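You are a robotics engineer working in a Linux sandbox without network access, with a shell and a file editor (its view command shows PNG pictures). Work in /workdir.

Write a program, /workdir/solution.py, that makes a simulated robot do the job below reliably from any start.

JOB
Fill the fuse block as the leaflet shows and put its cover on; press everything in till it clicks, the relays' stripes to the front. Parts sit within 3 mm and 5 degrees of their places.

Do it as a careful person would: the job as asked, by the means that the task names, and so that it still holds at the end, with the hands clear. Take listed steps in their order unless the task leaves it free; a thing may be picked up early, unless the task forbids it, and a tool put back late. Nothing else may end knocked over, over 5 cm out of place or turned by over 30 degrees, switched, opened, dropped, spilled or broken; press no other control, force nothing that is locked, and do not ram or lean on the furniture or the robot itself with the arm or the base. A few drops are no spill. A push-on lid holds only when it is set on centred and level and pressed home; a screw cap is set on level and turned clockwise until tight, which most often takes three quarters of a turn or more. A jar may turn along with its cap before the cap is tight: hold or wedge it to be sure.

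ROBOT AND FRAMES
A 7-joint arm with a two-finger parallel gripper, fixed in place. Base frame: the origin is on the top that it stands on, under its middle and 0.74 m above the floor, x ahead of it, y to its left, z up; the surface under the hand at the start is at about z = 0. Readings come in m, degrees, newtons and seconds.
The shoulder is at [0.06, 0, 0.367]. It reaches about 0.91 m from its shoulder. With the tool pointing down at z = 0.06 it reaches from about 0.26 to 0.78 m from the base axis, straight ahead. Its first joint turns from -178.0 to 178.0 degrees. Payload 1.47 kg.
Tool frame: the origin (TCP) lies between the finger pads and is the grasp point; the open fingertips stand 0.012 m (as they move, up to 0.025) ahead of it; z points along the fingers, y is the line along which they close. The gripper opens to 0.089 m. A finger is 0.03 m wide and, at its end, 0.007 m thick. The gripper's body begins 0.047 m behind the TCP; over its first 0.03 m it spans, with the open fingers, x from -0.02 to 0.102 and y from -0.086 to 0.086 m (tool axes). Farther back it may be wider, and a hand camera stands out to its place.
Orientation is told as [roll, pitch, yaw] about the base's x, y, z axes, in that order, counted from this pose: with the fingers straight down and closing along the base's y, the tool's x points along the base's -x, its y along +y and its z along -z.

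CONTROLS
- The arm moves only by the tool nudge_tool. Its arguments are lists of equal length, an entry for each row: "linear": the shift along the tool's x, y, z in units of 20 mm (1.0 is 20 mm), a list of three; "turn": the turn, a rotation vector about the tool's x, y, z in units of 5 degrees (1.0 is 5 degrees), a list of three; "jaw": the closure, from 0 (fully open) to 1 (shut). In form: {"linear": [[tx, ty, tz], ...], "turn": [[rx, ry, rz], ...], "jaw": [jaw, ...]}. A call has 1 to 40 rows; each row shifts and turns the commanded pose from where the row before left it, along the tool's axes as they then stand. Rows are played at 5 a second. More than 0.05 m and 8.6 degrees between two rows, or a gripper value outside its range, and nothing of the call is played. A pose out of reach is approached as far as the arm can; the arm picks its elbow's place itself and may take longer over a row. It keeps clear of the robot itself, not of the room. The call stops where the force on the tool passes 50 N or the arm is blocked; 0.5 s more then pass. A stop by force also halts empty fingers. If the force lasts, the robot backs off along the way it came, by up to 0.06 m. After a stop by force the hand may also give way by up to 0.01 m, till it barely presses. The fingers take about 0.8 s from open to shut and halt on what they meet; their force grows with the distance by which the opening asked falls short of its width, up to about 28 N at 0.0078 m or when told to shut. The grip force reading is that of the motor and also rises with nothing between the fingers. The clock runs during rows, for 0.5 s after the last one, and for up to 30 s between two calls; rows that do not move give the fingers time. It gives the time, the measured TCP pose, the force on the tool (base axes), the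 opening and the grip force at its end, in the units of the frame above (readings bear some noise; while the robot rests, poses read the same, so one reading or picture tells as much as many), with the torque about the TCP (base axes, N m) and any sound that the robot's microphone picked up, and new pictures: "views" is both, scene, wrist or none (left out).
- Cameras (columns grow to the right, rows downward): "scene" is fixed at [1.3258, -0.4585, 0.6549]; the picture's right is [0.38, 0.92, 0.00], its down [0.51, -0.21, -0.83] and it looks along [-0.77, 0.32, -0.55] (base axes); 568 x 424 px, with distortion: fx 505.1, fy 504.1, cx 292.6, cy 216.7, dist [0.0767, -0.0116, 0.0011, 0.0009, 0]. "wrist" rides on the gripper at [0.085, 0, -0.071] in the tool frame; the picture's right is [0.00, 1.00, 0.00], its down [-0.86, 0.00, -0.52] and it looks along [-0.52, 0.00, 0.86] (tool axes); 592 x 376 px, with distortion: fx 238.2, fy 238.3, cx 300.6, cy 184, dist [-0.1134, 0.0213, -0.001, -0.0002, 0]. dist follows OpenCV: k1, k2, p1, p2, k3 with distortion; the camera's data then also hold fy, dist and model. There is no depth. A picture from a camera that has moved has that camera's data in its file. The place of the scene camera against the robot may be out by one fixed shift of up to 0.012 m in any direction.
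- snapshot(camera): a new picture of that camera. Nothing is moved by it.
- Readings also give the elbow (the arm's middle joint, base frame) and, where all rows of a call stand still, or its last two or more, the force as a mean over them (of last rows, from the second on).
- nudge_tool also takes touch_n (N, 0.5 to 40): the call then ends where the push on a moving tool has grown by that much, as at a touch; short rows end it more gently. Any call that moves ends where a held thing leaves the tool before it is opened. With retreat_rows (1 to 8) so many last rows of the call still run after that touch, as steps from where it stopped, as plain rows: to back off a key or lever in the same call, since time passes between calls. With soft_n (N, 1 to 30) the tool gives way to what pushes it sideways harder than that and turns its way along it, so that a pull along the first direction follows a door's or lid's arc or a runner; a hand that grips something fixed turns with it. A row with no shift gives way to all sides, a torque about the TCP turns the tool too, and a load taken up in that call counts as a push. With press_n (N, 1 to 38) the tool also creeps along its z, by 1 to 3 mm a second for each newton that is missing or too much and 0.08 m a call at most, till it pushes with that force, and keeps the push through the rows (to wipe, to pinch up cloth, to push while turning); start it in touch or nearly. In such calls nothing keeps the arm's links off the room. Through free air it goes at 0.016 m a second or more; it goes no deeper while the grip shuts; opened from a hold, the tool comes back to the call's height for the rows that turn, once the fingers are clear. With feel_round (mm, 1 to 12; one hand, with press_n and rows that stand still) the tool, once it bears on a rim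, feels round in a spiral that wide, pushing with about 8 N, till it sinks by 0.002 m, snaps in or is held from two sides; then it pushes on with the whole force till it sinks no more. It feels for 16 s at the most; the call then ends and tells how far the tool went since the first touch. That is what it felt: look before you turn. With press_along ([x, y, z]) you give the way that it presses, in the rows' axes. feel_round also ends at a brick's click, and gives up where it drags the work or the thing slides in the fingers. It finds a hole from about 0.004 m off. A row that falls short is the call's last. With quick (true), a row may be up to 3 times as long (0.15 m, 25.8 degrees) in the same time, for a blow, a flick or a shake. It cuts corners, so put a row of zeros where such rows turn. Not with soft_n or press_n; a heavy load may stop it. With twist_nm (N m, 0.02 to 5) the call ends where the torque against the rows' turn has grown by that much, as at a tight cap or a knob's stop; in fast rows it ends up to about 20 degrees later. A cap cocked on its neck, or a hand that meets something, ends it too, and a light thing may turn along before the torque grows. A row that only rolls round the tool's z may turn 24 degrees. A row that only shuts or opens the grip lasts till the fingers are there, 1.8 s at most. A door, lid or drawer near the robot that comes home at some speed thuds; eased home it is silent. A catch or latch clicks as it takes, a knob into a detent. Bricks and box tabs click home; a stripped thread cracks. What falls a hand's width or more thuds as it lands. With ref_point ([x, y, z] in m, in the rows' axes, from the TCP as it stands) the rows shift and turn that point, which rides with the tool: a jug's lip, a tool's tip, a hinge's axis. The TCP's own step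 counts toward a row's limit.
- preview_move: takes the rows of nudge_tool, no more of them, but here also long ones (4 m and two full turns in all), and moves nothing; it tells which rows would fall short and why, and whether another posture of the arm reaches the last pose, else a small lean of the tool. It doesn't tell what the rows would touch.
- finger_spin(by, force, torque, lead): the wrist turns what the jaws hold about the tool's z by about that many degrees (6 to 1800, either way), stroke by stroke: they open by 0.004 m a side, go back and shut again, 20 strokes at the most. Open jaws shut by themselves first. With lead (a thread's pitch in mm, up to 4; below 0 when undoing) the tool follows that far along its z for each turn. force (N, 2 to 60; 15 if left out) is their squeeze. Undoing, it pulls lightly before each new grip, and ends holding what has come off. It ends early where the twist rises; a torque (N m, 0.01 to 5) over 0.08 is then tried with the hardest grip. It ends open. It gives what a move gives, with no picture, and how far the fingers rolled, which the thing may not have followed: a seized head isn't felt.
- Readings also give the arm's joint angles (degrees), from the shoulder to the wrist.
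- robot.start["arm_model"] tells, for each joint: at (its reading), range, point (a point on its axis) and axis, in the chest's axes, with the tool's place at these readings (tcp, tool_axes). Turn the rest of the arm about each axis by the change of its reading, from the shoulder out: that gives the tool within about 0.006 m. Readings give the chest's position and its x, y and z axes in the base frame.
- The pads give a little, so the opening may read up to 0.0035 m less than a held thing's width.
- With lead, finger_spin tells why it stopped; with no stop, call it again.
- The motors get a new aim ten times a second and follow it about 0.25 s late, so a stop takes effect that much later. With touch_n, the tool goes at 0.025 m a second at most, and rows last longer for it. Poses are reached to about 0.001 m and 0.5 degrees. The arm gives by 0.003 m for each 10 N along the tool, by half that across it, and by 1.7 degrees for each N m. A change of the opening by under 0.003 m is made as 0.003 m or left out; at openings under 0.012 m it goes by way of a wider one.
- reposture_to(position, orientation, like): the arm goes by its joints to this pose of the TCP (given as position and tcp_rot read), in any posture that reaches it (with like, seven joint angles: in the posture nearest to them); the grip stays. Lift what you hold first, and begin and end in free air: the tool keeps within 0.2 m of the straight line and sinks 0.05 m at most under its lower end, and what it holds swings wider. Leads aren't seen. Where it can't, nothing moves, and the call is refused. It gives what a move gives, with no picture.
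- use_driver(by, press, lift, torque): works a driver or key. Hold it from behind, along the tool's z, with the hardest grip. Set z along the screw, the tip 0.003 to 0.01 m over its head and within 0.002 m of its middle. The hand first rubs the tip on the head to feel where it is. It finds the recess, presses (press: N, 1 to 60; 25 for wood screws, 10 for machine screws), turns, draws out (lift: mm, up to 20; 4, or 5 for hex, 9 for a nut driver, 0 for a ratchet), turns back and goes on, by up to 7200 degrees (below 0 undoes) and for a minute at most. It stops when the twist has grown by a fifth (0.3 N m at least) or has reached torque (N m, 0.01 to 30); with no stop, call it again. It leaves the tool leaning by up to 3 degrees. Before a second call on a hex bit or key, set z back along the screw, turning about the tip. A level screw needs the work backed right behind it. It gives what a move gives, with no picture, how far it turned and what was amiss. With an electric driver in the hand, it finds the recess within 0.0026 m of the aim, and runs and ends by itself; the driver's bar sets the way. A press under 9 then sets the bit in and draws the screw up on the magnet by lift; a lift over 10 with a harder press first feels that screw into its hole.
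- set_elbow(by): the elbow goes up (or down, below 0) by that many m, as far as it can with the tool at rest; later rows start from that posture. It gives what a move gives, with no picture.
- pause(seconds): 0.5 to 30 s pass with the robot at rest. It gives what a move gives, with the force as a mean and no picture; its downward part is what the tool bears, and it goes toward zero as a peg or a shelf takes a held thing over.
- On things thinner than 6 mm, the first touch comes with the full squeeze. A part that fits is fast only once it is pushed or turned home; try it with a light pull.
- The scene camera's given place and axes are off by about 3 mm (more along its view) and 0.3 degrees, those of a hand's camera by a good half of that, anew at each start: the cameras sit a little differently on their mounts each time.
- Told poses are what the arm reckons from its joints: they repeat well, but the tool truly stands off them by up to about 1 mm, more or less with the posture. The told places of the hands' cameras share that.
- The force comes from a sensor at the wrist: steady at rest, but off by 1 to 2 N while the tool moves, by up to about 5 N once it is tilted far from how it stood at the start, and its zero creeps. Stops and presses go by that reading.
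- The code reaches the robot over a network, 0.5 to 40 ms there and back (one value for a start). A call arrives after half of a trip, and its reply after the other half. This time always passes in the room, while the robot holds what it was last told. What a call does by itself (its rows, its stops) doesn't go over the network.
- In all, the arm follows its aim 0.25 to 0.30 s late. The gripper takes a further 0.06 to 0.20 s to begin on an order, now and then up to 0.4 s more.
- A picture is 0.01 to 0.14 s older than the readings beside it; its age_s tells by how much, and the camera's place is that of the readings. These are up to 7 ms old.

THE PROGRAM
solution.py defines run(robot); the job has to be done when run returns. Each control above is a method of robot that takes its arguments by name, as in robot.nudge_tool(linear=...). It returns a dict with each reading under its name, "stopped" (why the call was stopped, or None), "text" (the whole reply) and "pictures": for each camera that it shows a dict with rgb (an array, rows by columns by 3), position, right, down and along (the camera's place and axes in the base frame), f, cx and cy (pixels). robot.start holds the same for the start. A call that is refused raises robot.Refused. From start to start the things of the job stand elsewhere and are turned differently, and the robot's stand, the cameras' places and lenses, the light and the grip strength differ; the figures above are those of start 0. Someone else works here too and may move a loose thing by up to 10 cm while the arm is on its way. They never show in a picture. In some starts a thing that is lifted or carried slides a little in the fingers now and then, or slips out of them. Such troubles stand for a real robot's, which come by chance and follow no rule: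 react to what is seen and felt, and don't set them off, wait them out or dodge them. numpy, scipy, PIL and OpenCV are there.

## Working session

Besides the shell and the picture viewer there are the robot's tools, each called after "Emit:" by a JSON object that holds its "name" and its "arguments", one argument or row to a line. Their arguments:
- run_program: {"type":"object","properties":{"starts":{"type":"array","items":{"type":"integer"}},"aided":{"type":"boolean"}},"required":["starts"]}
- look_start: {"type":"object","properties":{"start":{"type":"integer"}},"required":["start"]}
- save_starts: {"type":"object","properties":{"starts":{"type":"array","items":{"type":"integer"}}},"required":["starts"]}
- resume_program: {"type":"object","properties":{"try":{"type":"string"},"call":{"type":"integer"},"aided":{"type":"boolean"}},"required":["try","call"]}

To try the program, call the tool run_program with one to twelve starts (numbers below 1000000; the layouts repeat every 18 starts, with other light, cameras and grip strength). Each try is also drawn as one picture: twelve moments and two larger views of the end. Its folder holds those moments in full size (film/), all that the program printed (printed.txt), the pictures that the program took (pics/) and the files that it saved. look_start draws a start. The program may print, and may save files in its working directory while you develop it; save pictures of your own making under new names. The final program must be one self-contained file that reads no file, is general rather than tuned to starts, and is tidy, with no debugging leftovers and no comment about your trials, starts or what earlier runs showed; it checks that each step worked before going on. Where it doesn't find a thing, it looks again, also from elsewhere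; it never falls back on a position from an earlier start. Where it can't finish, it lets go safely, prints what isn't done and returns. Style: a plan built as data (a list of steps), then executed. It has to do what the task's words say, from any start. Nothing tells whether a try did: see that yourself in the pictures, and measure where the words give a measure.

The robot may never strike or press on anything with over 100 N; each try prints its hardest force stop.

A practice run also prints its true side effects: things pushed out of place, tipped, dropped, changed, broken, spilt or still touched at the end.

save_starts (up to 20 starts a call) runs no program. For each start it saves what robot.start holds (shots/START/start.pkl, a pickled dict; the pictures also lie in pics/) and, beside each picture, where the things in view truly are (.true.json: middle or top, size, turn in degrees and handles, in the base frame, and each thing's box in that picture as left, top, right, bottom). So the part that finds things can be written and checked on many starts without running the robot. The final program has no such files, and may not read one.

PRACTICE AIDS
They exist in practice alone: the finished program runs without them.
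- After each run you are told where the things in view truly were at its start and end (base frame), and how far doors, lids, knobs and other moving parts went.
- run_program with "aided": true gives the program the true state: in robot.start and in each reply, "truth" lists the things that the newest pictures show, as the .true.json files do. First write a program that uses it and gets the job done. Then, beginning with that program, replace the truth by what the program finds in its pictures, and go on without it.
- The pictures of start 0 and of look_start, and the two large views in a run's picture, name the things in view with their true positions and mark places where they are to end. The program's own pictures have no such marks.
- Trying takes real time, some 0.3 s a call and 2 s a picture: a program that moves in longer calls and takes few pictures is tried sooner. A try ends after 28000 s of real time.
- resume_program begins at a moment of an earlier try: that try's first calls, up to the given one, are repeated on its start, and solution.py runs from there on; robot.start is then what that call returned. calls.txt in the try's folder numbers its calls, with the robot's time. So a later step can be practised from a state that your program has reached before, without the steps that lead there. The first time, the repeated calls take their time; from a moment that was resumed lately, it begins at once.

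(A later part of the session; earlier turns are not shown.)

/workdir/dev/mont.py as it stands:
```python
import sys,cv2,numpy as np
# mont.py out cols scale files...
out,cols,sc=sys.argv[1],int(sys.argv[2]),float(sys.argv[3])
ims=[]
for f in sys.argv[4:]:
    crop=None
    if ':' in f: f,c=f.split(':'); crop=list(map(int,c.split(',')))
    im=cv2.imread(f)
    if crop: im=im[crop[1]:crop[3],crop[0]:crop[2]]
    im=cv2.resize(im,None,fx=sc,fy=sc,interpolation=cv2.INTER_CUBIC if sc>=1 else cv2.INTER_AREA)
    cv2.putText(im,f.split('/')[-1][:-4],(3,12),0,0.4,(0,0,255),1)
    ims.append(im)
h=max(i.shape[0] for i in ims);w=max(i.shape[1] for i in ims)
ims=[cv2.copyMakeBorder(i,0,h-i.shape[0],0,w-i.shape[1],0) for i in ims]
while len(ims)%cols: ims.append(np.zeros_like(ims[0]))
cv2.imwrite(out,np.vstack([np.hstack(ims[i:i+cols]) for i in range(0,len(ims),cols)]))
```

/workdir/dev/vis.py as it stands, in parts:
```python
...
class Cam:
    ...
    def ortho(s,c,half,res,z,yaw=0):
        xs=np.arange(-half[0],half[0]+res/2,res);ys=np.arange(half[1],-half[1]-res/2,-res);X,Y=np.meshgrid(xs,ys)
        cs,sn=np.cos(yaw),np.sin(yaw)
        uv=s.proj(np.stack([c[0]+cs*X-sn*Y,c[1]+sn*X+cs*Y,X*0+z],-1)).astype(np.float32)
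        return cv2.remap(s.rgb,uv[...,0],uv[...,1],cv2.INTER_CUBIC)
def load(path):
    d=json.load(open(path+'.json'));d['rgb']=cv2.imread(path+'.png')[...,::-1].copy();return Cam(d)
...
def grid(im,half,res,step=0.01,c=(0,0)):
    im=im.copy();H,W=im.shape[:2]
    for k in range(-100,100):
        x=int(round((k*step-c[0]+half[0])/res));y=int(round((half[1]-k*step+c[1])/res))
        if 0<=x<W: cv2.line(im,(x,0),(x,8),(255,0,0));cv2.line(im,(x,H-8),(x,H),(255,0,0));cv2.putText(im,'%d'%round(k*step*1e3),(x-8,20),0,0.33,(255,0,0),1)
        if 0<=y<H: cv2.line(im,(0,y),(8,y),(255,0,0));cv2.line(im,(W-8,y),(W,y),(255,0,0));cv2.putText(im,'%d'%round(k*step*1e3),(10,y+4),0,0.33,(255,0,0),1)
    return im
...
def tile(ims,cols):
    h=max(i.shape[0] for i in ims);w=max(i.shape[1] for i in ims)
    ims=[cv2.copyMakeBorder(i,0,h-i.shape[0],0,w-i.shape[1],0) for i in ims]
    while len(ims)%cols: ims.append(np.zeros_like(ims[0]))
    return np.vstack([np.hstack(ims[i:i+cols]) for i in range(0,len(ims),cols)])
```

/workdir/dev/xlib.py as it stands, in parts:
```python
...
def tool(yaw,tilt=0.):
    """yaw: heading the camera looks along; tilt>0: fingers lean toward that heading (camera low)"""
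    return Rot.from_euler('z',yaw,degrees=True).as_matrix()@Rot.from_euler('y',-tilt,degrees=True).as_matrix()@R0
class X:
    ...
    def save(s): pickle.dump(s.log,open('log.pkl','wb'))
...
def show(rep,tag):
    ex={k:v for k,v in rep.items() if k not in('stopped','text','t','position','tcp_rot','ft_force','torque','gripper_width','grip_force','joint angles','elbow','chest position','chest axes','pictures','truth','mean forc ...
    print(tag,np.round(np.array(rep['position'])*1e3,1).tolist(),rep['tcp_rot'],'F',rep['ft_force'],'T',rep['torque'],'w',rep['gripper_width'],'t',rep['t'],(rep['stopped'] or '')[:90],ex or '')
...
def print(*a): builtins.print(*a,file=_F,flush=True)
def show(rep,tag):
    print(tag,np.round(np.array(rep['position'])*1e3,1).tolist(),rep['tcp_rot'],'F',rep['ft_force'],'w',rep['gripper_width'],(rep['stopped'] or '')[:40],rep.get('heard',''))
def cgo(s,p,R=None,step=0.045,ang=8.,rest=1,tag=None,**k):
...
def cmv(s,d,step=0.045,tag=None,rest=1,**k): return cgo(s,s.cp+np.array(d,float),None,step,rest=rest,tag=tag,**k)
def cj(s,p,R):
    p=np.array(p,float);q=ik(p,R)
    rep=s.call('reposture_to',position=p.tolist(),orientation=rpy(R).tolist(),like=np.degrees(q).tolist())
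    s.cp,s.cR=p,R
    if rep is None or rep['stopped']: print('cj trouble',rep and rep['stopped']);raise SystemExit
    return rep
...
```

View /workdir/v/a.png

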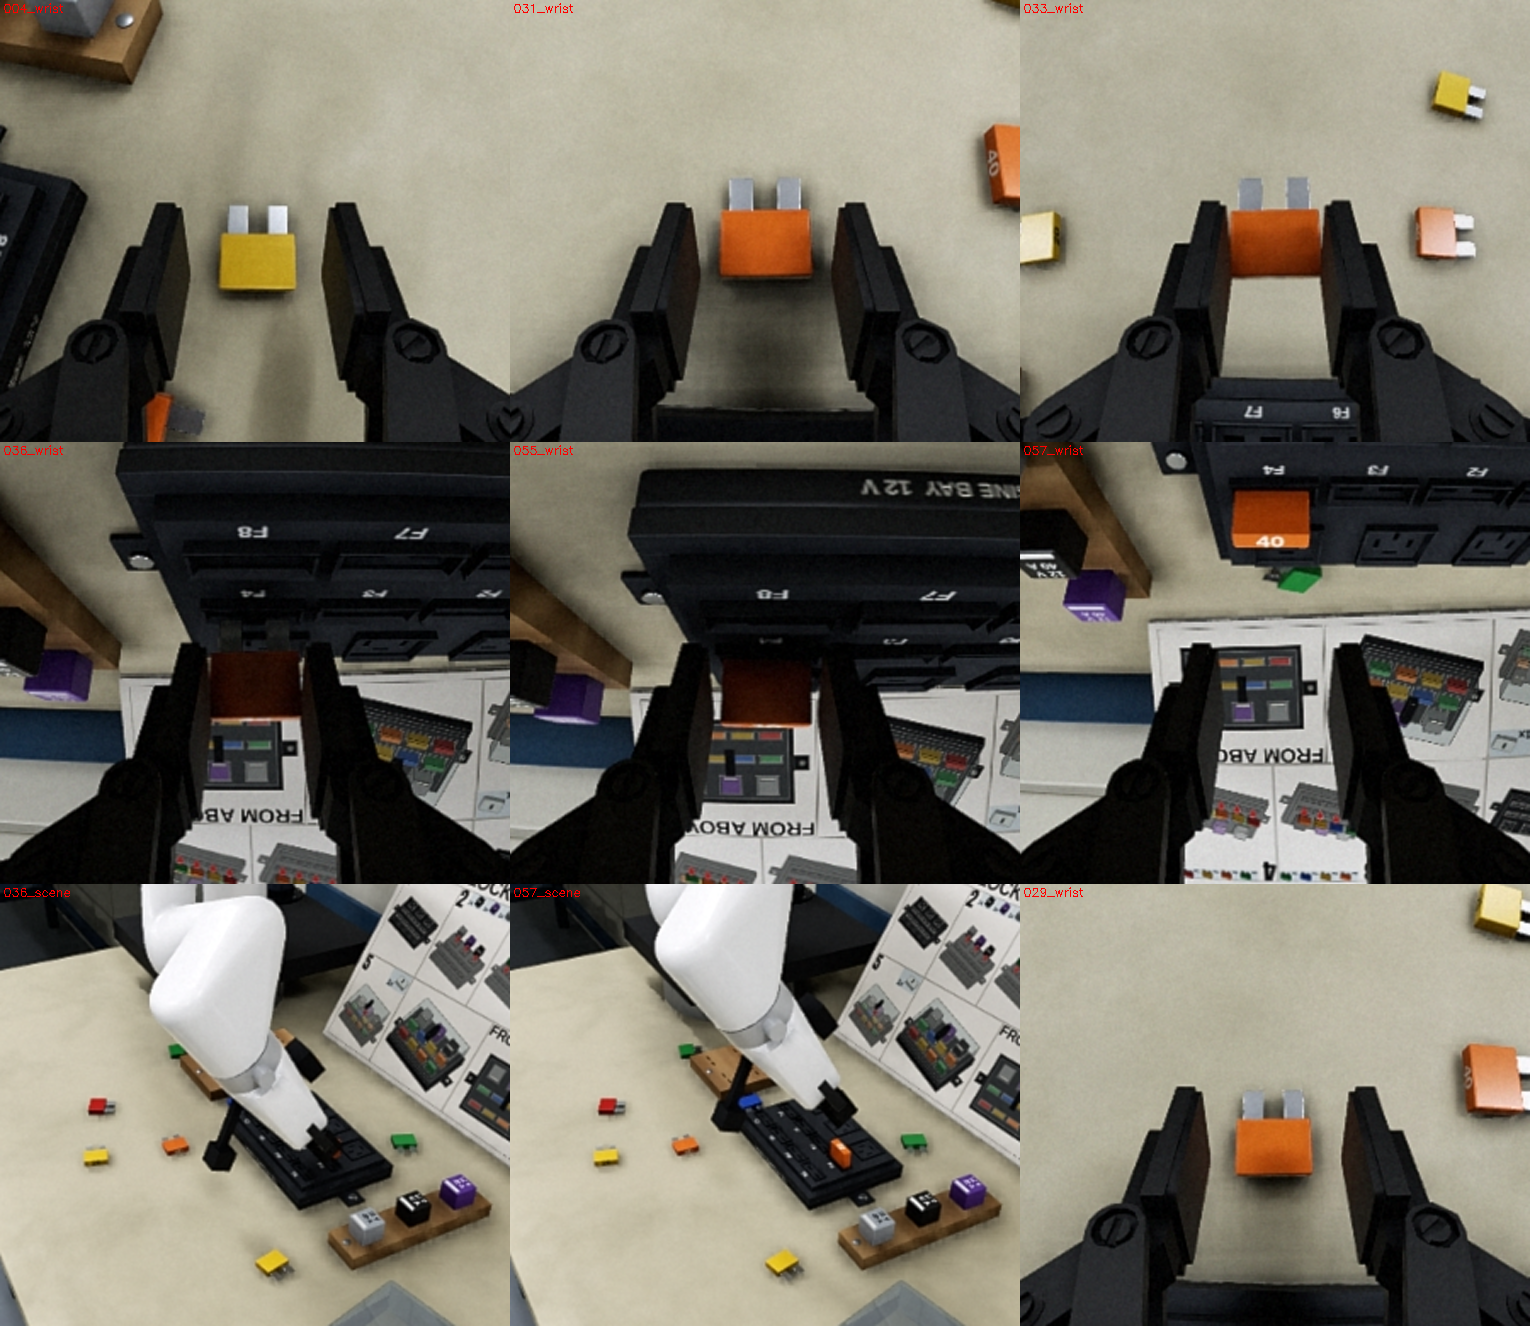

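```bash
cd /workdir; P=runs/006_start7/pics; python3 dev/mont.py v/a.png 2 1 $P/005_wrist.png $P/008_wrist.png
cat > dev/e5.py <<'EOF'
def run(robot):
    x=X(robot)
    try:
        S=np.array([0.4496+0.06,-0.1067]);x.jaw=1
        x.cj([*S,0.13],tool(90,0));x.cgo([*S,0.084],rest=3,views='wrist')
        x.cmv([0,0,-0.012],0.002,'touch',touch_n=2)
        for i in range(16):
            r=x.cmv([0,0,-0.0015],0.001,'push',rest=2)
            if r['ft_force'][2]>42 or r.get('heard'): break
        x.cmv([0,0,0.03],views='wrist');x.cmv([0,0,-0.03],0.002,'touch',touch_n=2);x.cmv([0,0,0.05])
    finally: x.save()
EOF
cat dev/xlib.py dev/e5.py > solution.py
```

```text
(no output)
```

Emit:
{"name": "resume_program", "arguments": {
  "try": "runs/006_start7",
  "call": 45
}}

```text
start 7: the program ran to its end; ended at 101 s after 17 calls; force stops 0; side effects: none; picture: runs/007_start7/film.png
truly, at the start (base frame, m): blade fuse middle [0.499, 0.017, 0.004], turned -114.0 degrees; blade fuse middle [0.325, -0.127, 0.004], turned 89.0 degrees; blade fuse middle [0.336, -0.34, 0.004], turned 71.0 degrees; blade fuse middle [0.461, -0.221, 0.004], turned -179.0 degrees; blade fuse middle [0.239, -0.296, 0.004], turned -27.0 degrees; blade fuse middle [0.536, -0.243, 0.004], turned -77.0 degrees; blade fuse middle [0.36, -0.244, 0.004], turned 85.0 degrees; blade fuse middle [0.155, -0.141, 0.004], turned -16.0 degrees; plug-in relay middle [0.625, -0.132, 0.025], turned 0.0 degrees; plug-in relay middle [0.625, -0.008, 0.025], turned 0.0 degrees; plug-in relay middle [0.625, -0.07, 0.025], turned 0.0 degrees; fuse cover middle [0.788, -0.232, 0.03], turned 103.0 degrees
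truly, at the end (base frame, m): blade fuse middle [0.499, 0.017, 0.004], turned -114.0 degrees; blade fuse middle [0.325, -0.127, 0.004], turned 89.0 degrees; blade fuse middle [0.336, -0.34, 0.004], turned 71.0 degrees; blade fuse middle [0.511, -0.106, 0.032], turned -180.0 degrees; blade fuse middle [0.239, -0.296, 0.004], turned -27.0 degrees; blade fuse middle [0.609, -0.235, 0.004], turned -79.0 degrees; blade fuse middle [0.36, -0.244, 0.004], turned 85.0 degrees; blade fuse middle [0.155, -0.141, 0.004], turned -16.0 degrees; plug-in relay middle [0.625, -0.132, 0.025], turned 0.0 degrees; plug-in relay middle [0.625, -0.008, 0.025], turned 0.0 degrees; plug-in relay middle [0.625, -0.07, 0.025], turned 0.0 degrees; fuse cover middle [0.788, -0.232, 0.03], turned 103.0 degrees; leaflet middle [0.412, 0.186, 0.133], turned 4.0 degrees
```

```bash
cd /workdir; D=$(ls -d runs/* | tail -1); cut -c1-200 $D/out.txt; ls $D/pics | grep png | tr '\n' ' '
```

```text
touch e=[-0.2, 0.2, 6.6] [509.4, -106.5, 78.6] [0.1, 0.1, 90.0] F [0.2, -0.2, 0.6] w 0.0 stopped in row 5: the force on the tool  
push e=[0.0, -0.1, 1.4] [509.4, -106.6, 78.5] [0.1, 0.1, 89.9] F [-1.6, 0.2, 4.8] w 0.0  
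push e=[0.0, -0.2, 2.9] [509.4, -106.7, 78.5] [0.2, 0.1, 89.9] F [-2.8, 0.4, 7.3] w 0.0  
push e=[0.0, -0.2, 4.4] [509.4, -106.7, 78.5] [0.2, 0.1, 90.0] F [-4.9, 1.1, 12.0] w 0.0  
push e=[0.0, -0.3, 5.8] [509.4, -106.8, 78.4] [0.2, 0.1, 90.0] F [-5.9, 1.3, 14.6] w 0.0  
push e=[0.1, -0.4, 7.3] [509.5, -106.9, 78.4] [0.2, 0.1, 90.0] F [-8.2, 1.7, 19.2] w 0.0  
push e=[0.1, -0.5, 8.8] [509.5, -107.0, 78.4] [0.2, 0.0, 90.0] F [-9.1, 2.1, 21.4] w 0.0  
push e=[0.3, -0.9, 10.4] [509.7, -107.4, 78.5] [0.3, 0.0, 89.9] F [-10.9, 2.4, 25.9] w 0.0  
push e=[0.9, -1.0, 10.2] [510.3, -107.5, 76.8] [0.2, 0.1, 89.9] F [-9.5, 2.0, 25.4] w 0.0  
push e=[0.9, -1.0, 11.6] [510.3, -107.5, 76.7] [0.2, 0.1, 89.9] F [-10.6, 2.2, 27.9] w 0.0  
push e=[0.5, -1.0, 12.7] [509.9, -107.5, 76.3] [0.2, 0.1, 89.9] F [-12.9, 2.6, 32.1] w 0.0  
push e=[0.9, -1.2, 12.2] [510.3, -107.7, 74.3] [0.2, 0.1, 89.9] F [-11.8, 0.8, 30.0] w 0.0  snap
touch e=[0.1, -0.5, 12.4] [509.5, -107.0, 74.5] [0.1, 0.1, 89.9] F [-0.1, 0.0, 0.5] w 0.0 stopped in row 10: the force on the tool 
059_scene.png 059_wrist.png 061_wrist.png 077_wrist.png 
```

View /workdir/v/a.png

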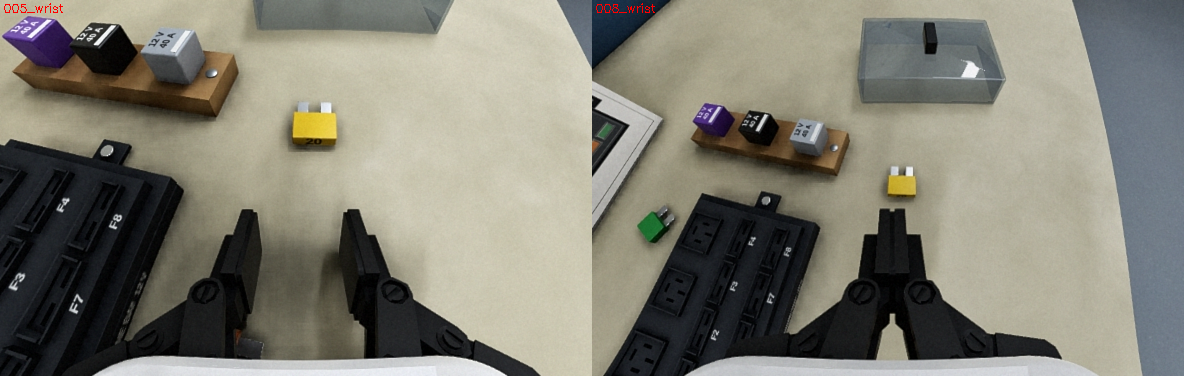

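```bash
cd /workdir; 
cat > dev/e5.py <<'EOF'
def run(robot):
    x=X(robot)
    try:
        S=np.array([0.4496+0.06,-0.1067]);x.jaw=1
        x.cj([*S,0.13],tool(90,0));x.cgo([*S,0.084],rest=3)
        r=x.cmv([0,0,-0.012],0.002,'touch',touch_n=2)
        rad=np.r_[S-[.06,0],0];rad/=np.linalg.norm(rad)
        for i in range(16):
            F=np.array(r['ft_force'])*[1,1,0]
            r=x.cmv(np.array([0,0,-0.0015])-rad*0.0005+F/6000,0.003,None,rest=2)
            show(r,'push %s'%np.round((x.cp-x.p)*1e3,1))
            if r['ft_force'][2]>42 or r.get('heard'): break
        x.cmv([0,0,0.03]);x.cgo([*S,0.08]);x.cmv([0,0,-0.01],0.002,'touch',touch_n=2)
        for k in (dict(press_n=30),):
            r=x.cmv([0,0,0],tag='press_n',rest=12,**k);print(r['text'])
        x.cgo([*S,0.08]);x.cmv([0,0,-0.01],0.002,'touch',touch_n=2)
        r=x.cmv([0,0,-0.012],0.001,tag='soft',rest=3,soft_n=1);print(r['text'])
        x.cgo([*S,0.1])
    finally: x.save()
EOF
cat dev/xlib.py dev/e5.py > solution.py
```

```text
(no output)
```

Emit:
{"name": "resume_program", "arguments": {
  "try": "runs/006_start7",
  "call": 45
}}

```text
start 7: the program ran to its end; ended at 105 s after 21 calls; force stops 0; side effects: none; picture: runs/008_start7/film.png
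truly, at the start (base frame, m): blade fuse middle [0.499, 0.017, 0.004], turned -114.0 degrees; blade fuse middle [0.325, -0.127, 0.004], turned 89.0 degrees; blade fuse middle [0.336, -0.34, 0.004], turned 71.0 degrees; blade fuse middle [0.461, -0.221, 0.004], turned -179.0 degrees; blade fuse middle [0.239, -0.296, 0.004], turned -27.0 degrees; blade fuse middle [0.536, -0.243, 0.004], turned -77.0 degrees; blade fuse middle [0.36, -0.244, 0.004], turned 85.0 degrees; blade fuse middle [0.155, -0.141, 0.004], turned -16.0 degrees; plug-in relay middle [0.625, -0.132, 0.025], turned 0.0 degrees; plug-in relay middle [0.625, -0.008, 0.025], turned 0.0 degrees; plug-in relay middle [0.625, -0.07, 0.025], turned 0.0 degrees; fuse cover middle [0.788, -0.232, 0.03], turned 103.0 degrees
truly, at the end (base frame, m): blade fuse middle [0.499, 0.017, 0.004], turned -114.0 degrees; blade fuse middle [0.325, -0.127, 0.004], turned 89.0 degrees; blade fuse middle [0.336, -0.34, 0.004], turned 71.0 degrees; blade fuse middle [0.51, -0.106, 0.032], turned 180.0 degrees; blade fuse middle [0.239, -0.296, 0.004], turned -27.0 degrees; blade fuse middle [0.609, -0.235, 0.004], turned -79.0 degrees; blade fuse middle [0.36, -0.244, 0.004], turned 85.0 degrees; blade fuse middle [0.155, -0.141, 0.004], turned -16.0 degrees; plug-in relay middle [0.625, -0.132, 0.025], turned 0.0 degrees; plug-in relay middle [0.625, -0.008, 0.025], turned 0.0 degrees; plug-in relay middle [0.625, -0.07, 0.025], turned 0.0 degrees; fuse cover middle [0.788, -0.232, 0.03], turned 103.0 degrees; leaflet middle [0.412, 0.186, 0.133], turned 4.0 degrees
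```

```bash
cd /workdir; D=$(ls -d runs/* | tail -1); cut -c1-200 $D/out.txt | grep -v "chest\|elbow\|joint\|grip"
```

```text
touch e=[-0.1, 0.3, 6.7] [509.5, -106.4, 78.7] [0.1, 0.0, 90.1] F [0.2, -0.1, 0.7] w 0.0 stopped in row 5: the force on the tool  
push [-0.5  0.1 -1.4] [509.5, -106.4, 78.6] [0.1, 0.0, 90.1] F [-0.6, 0.0, 2.7] w 0.0  
push [-0.9  0.5 -2.9] [509.4, -106.7, 78.6] [-0.1, 0.0, 90.1] F [-0.4, 0.7, 6.1] w 0.0  
push [-1.5  0.6 -4.4] [509.4, -106.6, 78.6] [-0.2, 0.1, 90.1] F [0.0, 0.4, 7.5] w 0.0  
push [-2.   0.9 -5.9] [509.4, -106.7, 78.6] [-0.2, 0.0, 90.1] F [-2.0, 0.7, 12.1] w 0.0  
push [-2.7  1.1 -7.4] [509.3, -106.6, 78.6] [-0.4, 0.1, 90.1] F [-1.5, 0.6, 13.6] w 0.0  
push [-3.4  1.2 -8.8] [509.3, -106.5, 78.5] [-0.5, 0.1, 90.1] F [-2.0, 0.4, 17.1] w 0.0  
push [ -4.3   1.4 -10.3] [509.3, -106.5, 78.5] [-0.5, 0.1, 90.1] F [-3.0, 0.6, 19.4] w 0.0  
push [ -5.1   1.6 -11.8] [509.2, -106.5, 78.5] [-0.6, 0.2, 90.1] F [-3.6, 0.5, 23.1] w 0.0  
push [ -6.1   1.9 -13.2] [509.1, -106.6, 78.4] [-0.8, 0.2, 90.1] F [-2.1, 0.7, 24.0] w 0.0  
push [ -6.2   1.8 -10.7] [508.3, -106.3, 74.4] [-0.9, 0.2, 90.1] F [-0.1, 0.2, 19.6] w 0.0  snap
touch e=[-0.4, -0.4, 4.5] [509.2, -107.1, 74.5] [0.1, 0.0, 90.1] F [0.2, -0.1, 0.6] w 0.0 stopped in row 5: the force on the tool  
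press_n e=[1.2, -0.8, -0.4] [510.4, -107.9, 74.1] [0.1, -0.1, 90.1] F [-11.7, 2.2, 29.9] w 0.0  
t: 99.0
position: [0.5104, -0.1079, 0.0741]
tcp_rot: [0.1, -0.1, 90.1]
ft_force: [-11.7, 2.2, 29.9]
mean force: [-11.01, 1.97, 27.56]
torque: [0.16, 0.34, 0.01]
touch e=[0.2, -0.5, 4.5] [509.8, -107.2, 74.5] [0.1, 0.0, 90.1] F [-1.5, 0.4, 2.6] w 0.0 stopped in row 2: the force on the tool  
soft e=[-3.8, 1.3, 12.1] [506.0, -105.9, 74.6] [3.9, -0.3, 90.1] F [1.4, -1.0, 2.5] w 0.0  
t: 104.4
position: [0.506, -0.1059, 0.0746]
tcp_rot: [3.9, -0.3, 90.1]
ft_force: [1.4, -1.0, 2.5]
mean force: [2.25, -0.87, 5.99]
torque: [0.0, -0.02, 0.0]
```

```bash
cd /workdir
cat > dev/m4.py <<'EOF'
import sys;sys.path.insert(0,'dev')
from vis import *
def st(i,c='scene'): return Cam(pickle.load(open(f'shots/{i}/start.pkl','rb'))['pictures'][c])
ims=[grid(st(i).ortho((0,0),(0.25,0.25),0.001,0.1),(0.25,0.25),0.001,0.05) for i in (0,1,8,14,15,12)]
ims=[np.clip((i/255.)**0.6*255,0,255).astype(np.uint8) for i in ims]
save('v/a.png',tile(ims,3))
EOF
python3 dev/m4.py
```

```text
(no output)
```

View /workdir/v/a.png

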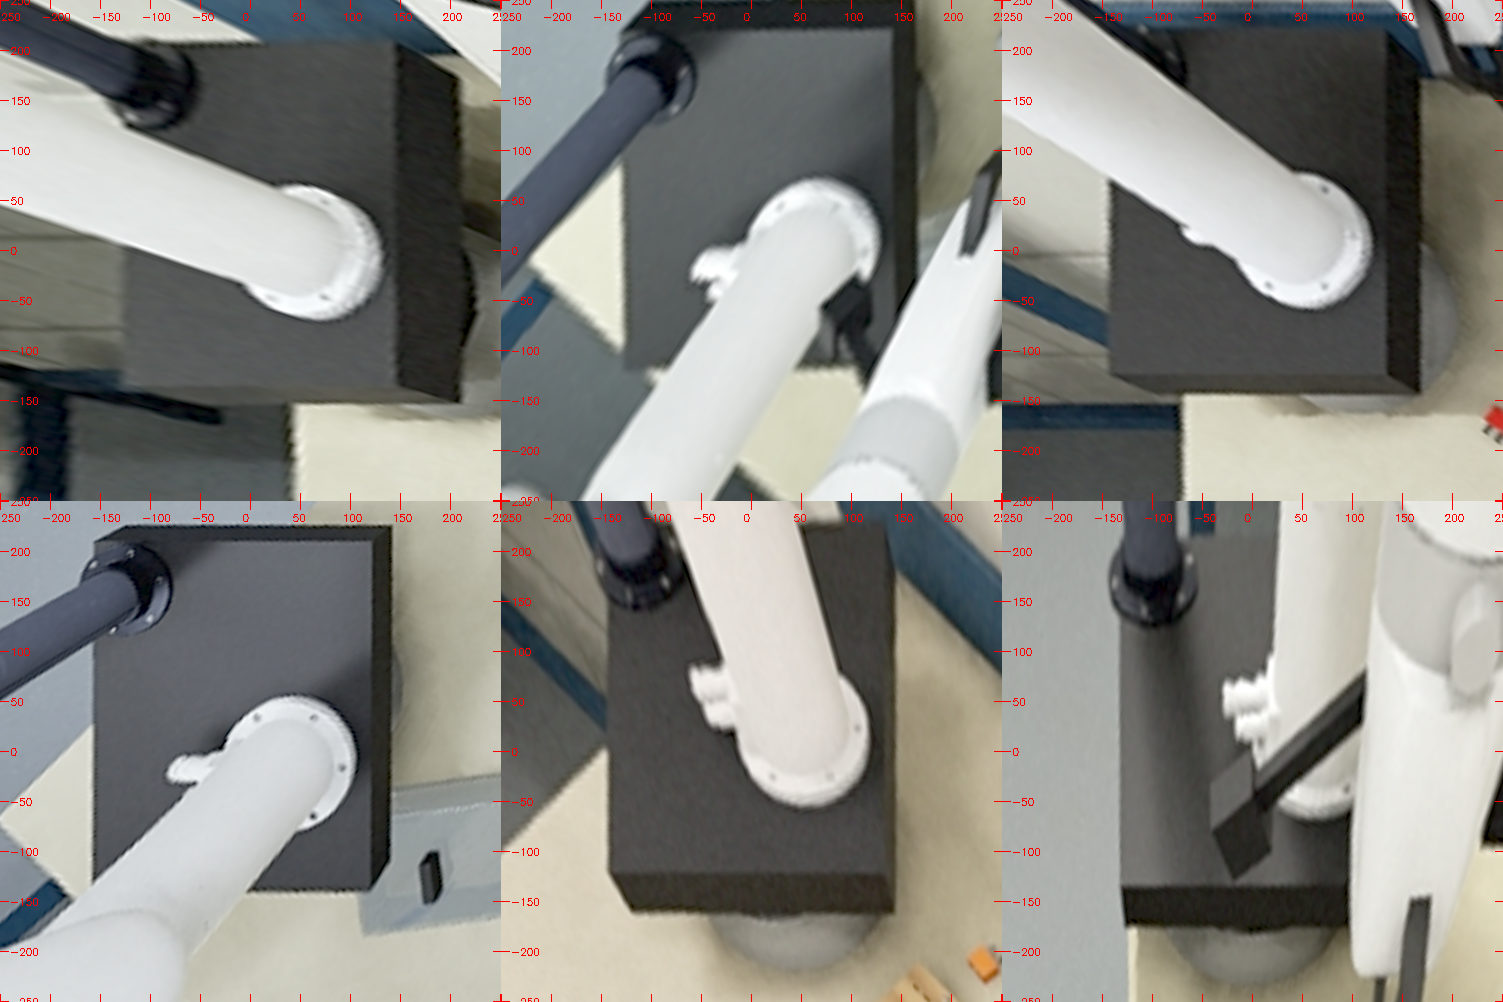

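```bash
cd /workdir; cat >> dev/vis.py <<'EOF'
def st(i,c='scene'): return Cam(pickle.load(open(f'shots/{i}/start.pkl','rb'))['pictures'][c])
def truth(i):
    th={}
    for c in ('scene','wrist'):
        for t in json.load(open(f'shots/{i}/pics/000_{c}.true.json'))['things']: th[(t['name'],tuple(t['centre']))]=t
    return list(th.values())
def benchpose(i):
    rs=[t for t in truth(i) if 'relay' in t['name'] and t['tilt']==0];yaw=np.radians(rs[0]['yaw'])
    R=np.array([[np.cos(yaw),-np.sin(yaw)],[np.sin(yaw),np.cos(yaw)]])
    c=st(i);dk=[c.ortho(t['centre'],(.006,.006),.002,.04).astype(int).sum(2).mean() for t in rs]
    return np.array(rs[int(np.argmin(dk))]['centre'][:2])-R@[.175,.03],yaw
EOF
cat > dev/m5.py <<'EOF'
import sys;sys.path.insert(0,'dev')
from vis import *
ims=[]
for i in range(18):
    B,yaw=benchpose(i);half=(0.56,0.42);res=0.002;print(i,B,round(np.degrees(yaw)))
    im=grid(st(i).ortho(B,half,res,0.0,yaw),half,res,0.1)
    R=np.array([[np.cos(yaw),-np.sin(yaw)],[np.sin(yaw),np.cos(yaw)]])
    def px(P): q=(np.array(P)-B)@R; return np.round(np.stack([(q[...,0]+half[0])/res,(half[1]-q[...,1])/res],-1)).astype(np.int32)
    cv2.polylines(im,[px([[-.135,-.128],[.137,-.128],[.137,.215],[-.135,.215]])],True,(255,0,255))
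    cv2.circle(im,tuple(map(int,px([.06,0]))),int(.72/res),(255,0,255))
    cv2.putText(im,str(i),(500,50),0,0.8,(255,0,0),2)
    ims.append(im)
save('v/a.png',tile(ims[:9],3));save('v/b.png',tile(ims[9:],3))
EOF
python3 dev/m5.py | tr '\n' ';'
```

```text
0 [ 0.5 -0.1] 0;1 [0.4245 0.071 ] -135;2 [ 0.55 -0.05] 0;3 [ 0.5  -0.05] 0;4 [ 0.248  -0.4595] -45;5 [ 0.5 -0.1] 0;6 [ 0.35 -0.25] -180;7 [ 0.45 -0.1 ] 0;8 [ 0.5  -0.15] 0;9 [0.45 0.05] 0;10 [0.4245 0.071 ] -135;11 [0.25 0.35] -90;12 [ 0.25 -0.45] -90;13 [ 0.55 -0.1 ] 0;14 [0.4245 0.071 ] -135;15 [ 0.248  -0.3885] -45;16 [ 0.55 -0.1 ] 0;17 [0.25 0.25] -90;
```

View /workdir/v/a.png

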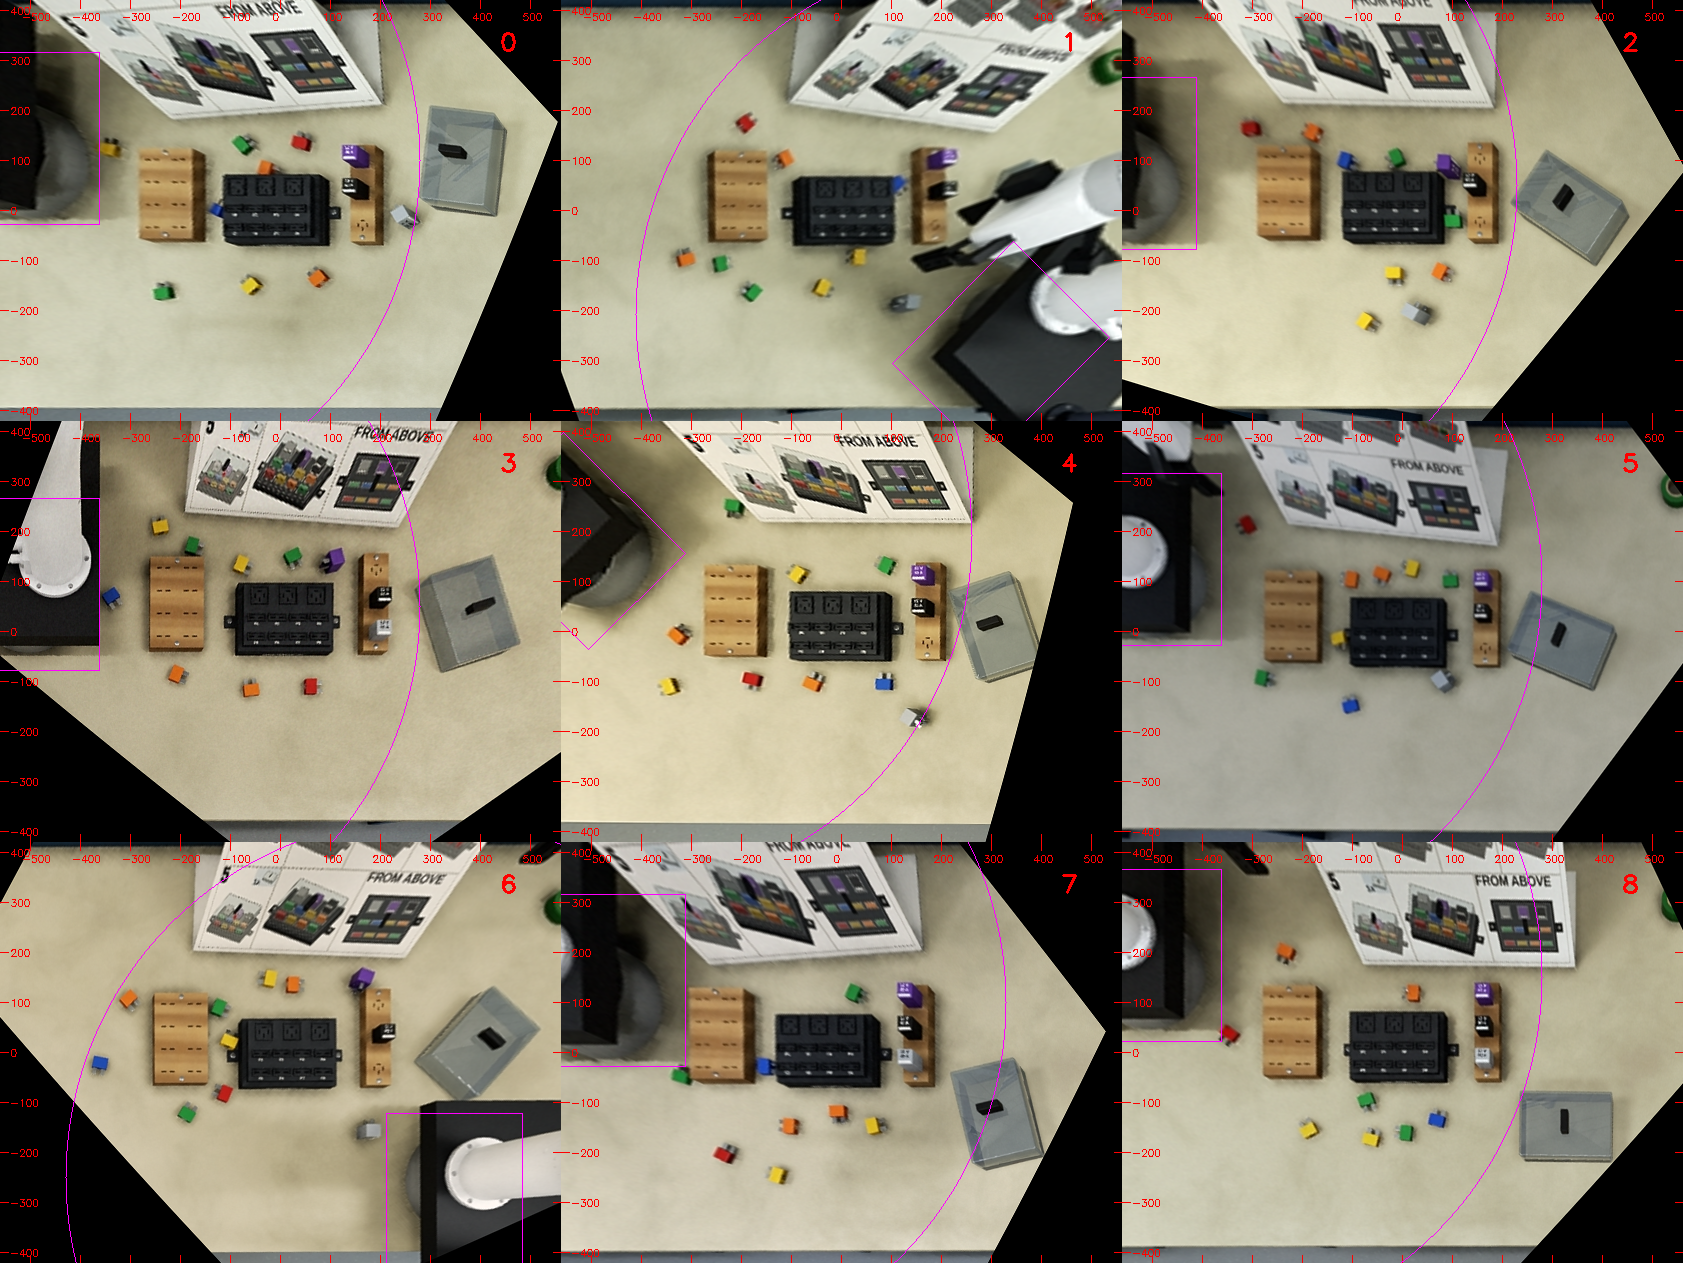

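View /workdir/v/b.png

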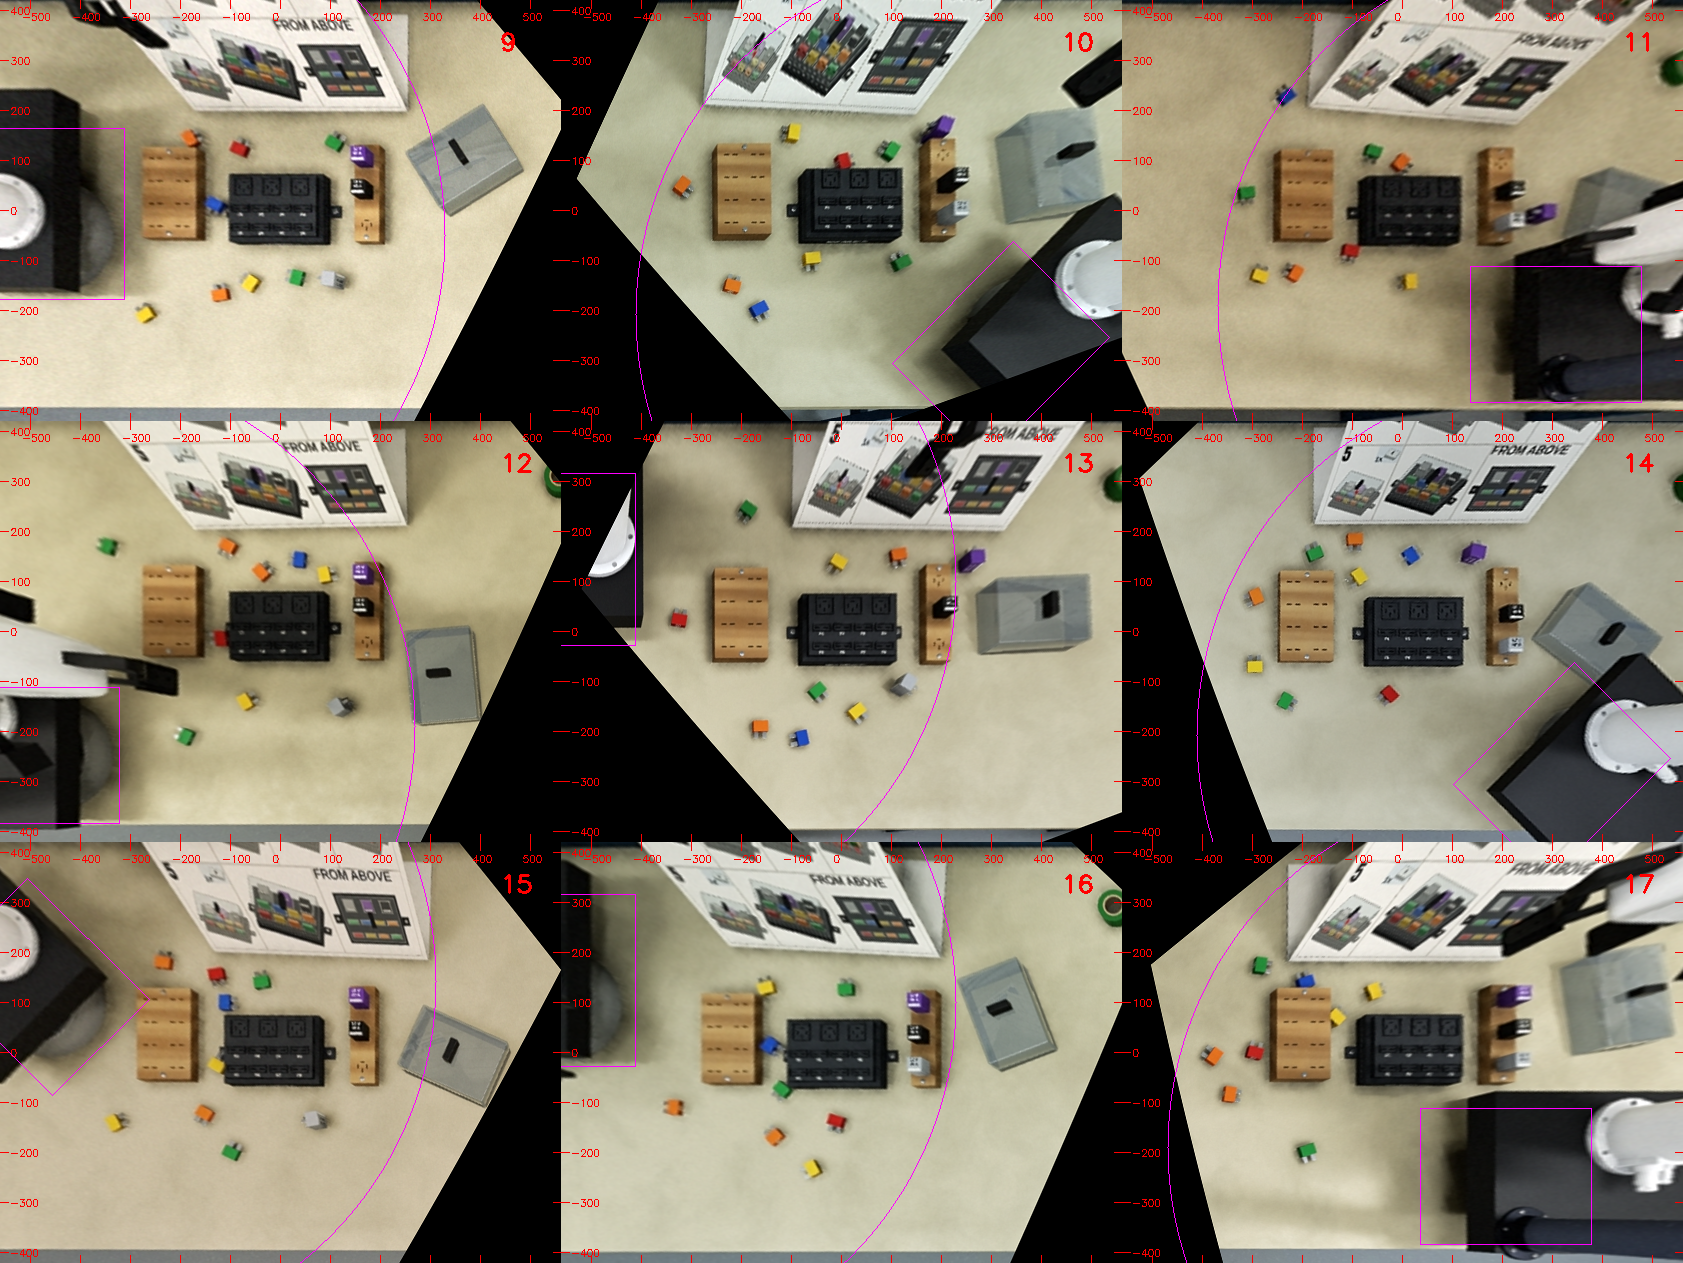

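```bash
cd /workdir
sed -n 20,30p runs/006_start7/calls.txt | tr '\n' ';'
cat > dev/e6.py <<'EOF'
def run(robot):
    x=X(robot)
    try:
        x.jaw=1;R=tool(90,35);p=np.array([0.50941596,-0.12970593,0.05907657])
        def probe(p,offs):
          for dx,dy in offs:
            q=p+[dx/1e3,dy/1e3,0];x.cgo(x.cp*[1,1,0]+[0,0,q[2]+0.02]);x.cgo(q+[0,0,0.02],R);a=x.p
            r=x.cmv([0,0,-0.02],0.002,touch_n=2.5);b=x.p
            r=x.cmv([0,0,-0.003],0.001,rest=2)
            print((dx,dy),'start',np.round((a-p)*1e3,1)[:2].tolist(),'touch',np.round((b-p)*1e3,1).tolist(),'then',np.round((x.p-p)*1e3,1).tolist(),r['ft_force'],r['tcp_rot'])
          x.cmv([0,0,0.05],views='wrist')
        x.cj(p+[0,0,0.09],R)
        probe(p,[(0,0),(0,1),(0,-1),(0,2),(0,-2),(1,0),(-1,0),(2,0),(-2,0),(0,3),(0,-3),(3,0),(-3,0),(0,0)])
        p=p+[0.2394+0.026-0.5096,-0.0704-0.066+0.1067,-0.01]
        x.cj(p+[0,0,0.09],R)
        probe(p,[(0,0),(0,1),(0,-1),(0,2),(0,-2),(1,0),(-1,0),(2,0),(-2,0),(0,0)])
    finally: x.save()
EOF
cat dev/xlib.py dev/e6.py > solution.py
```

```text
20 37.8 s nudge_tool;21 40.9 s reposture_to;22 42.1 s nudge_tool;23 43.2 s nudge_tool;24 44.6 s nudge_tool;25 46.0 s nudge_tool;26 47.4 s nudge_tool;27 50.8 s reposture_to;28 52.2 s nudge_tool;29 54.0 s nudge_tool;30 55.4 s nudge_tool;
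```

Emit:
{"name": "resume_program", "arguments": {
  "try": "runs/006_start7",
  "call": 26
}}

```text
start 7: the program ran to its end; ended at 195 s after 100 calls; force stops 0; side effects: ws maxi4 is still touched; picture: runs/009_start7/film.png
truly, at the start (base frame, m): blade fuse middle [0.499, 0.017, 0.004], turned -114.0 degrees; blade fuse middle [0.325, -0.127, 0.004], turned 89.0 degrees; blade fuse middle [0.336, -0.34, 0.004], turned 71.0 degrees; blade fuse middle [0.461, -0.221, 0.004], turned -179.0 degrees; blade fuse middle [0.239, -0.296, 0.004], turned -27.0 degrees; blade fuse middle [0.536, -0.243, 0.004], turned -77.0 degrees; blade fuse middle [0.36, -0.244, 0.004], turned 85.0 degrees; blade fuse middle [0.155, -0.141, 0.004], turned -16.0 degrees; plug-in relay middle [0.625, -0.132, 0.025], turned 0.0 degrees; plug-in relay middle [0.625, -0.008, 0.025], turned 0.0 degrees; plug-in relay middle [0.625, -0.07, 0.025], turned 0.0 degrees; fuse cover middle [0.788, -0.232, 0.03], turned 103.0 degrees
truly, at the end (base frame, m): blade fuse middle [0.499, 0.017, 0.004], turned -114.0 degrees; blade fuse middle [0.325, -0.127, 0.004], turned 89.0 degrees; blade fuse middle [0.336, -0.34, 0.004], turned 71.0 degrees; blade fuse middle [0.264, -0.135, 0.077], turned -180.0 degrees; blade fuse middle [0.239, -0.296, 0.004], turned -27.0 degrees; blade fuse middle [0.609, -0.235, 0.004], turned -79.0 degrees; blade fuse middle [0.36, -0.244, 0.004], turned 85.0 degrees; blade fuse middle [0.155, -0.141, 0.004], turned -16.0 degrees; plug-in relay middle [0.625, -0.132, 0.025], turned 0.0 degrees; plug-in relay middle [0.625, -0.008, 0.025], turned 0.0 degrees; plug-in relay middle [0.625, -0.07, 0.025], turned 0.0 degrees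; fuse cover middle [0.788, -0.232, 0.03], turned 103.0 degrees; leaflet middle [0.412, 0.186, 0.133], turned 4.0 degrees
```

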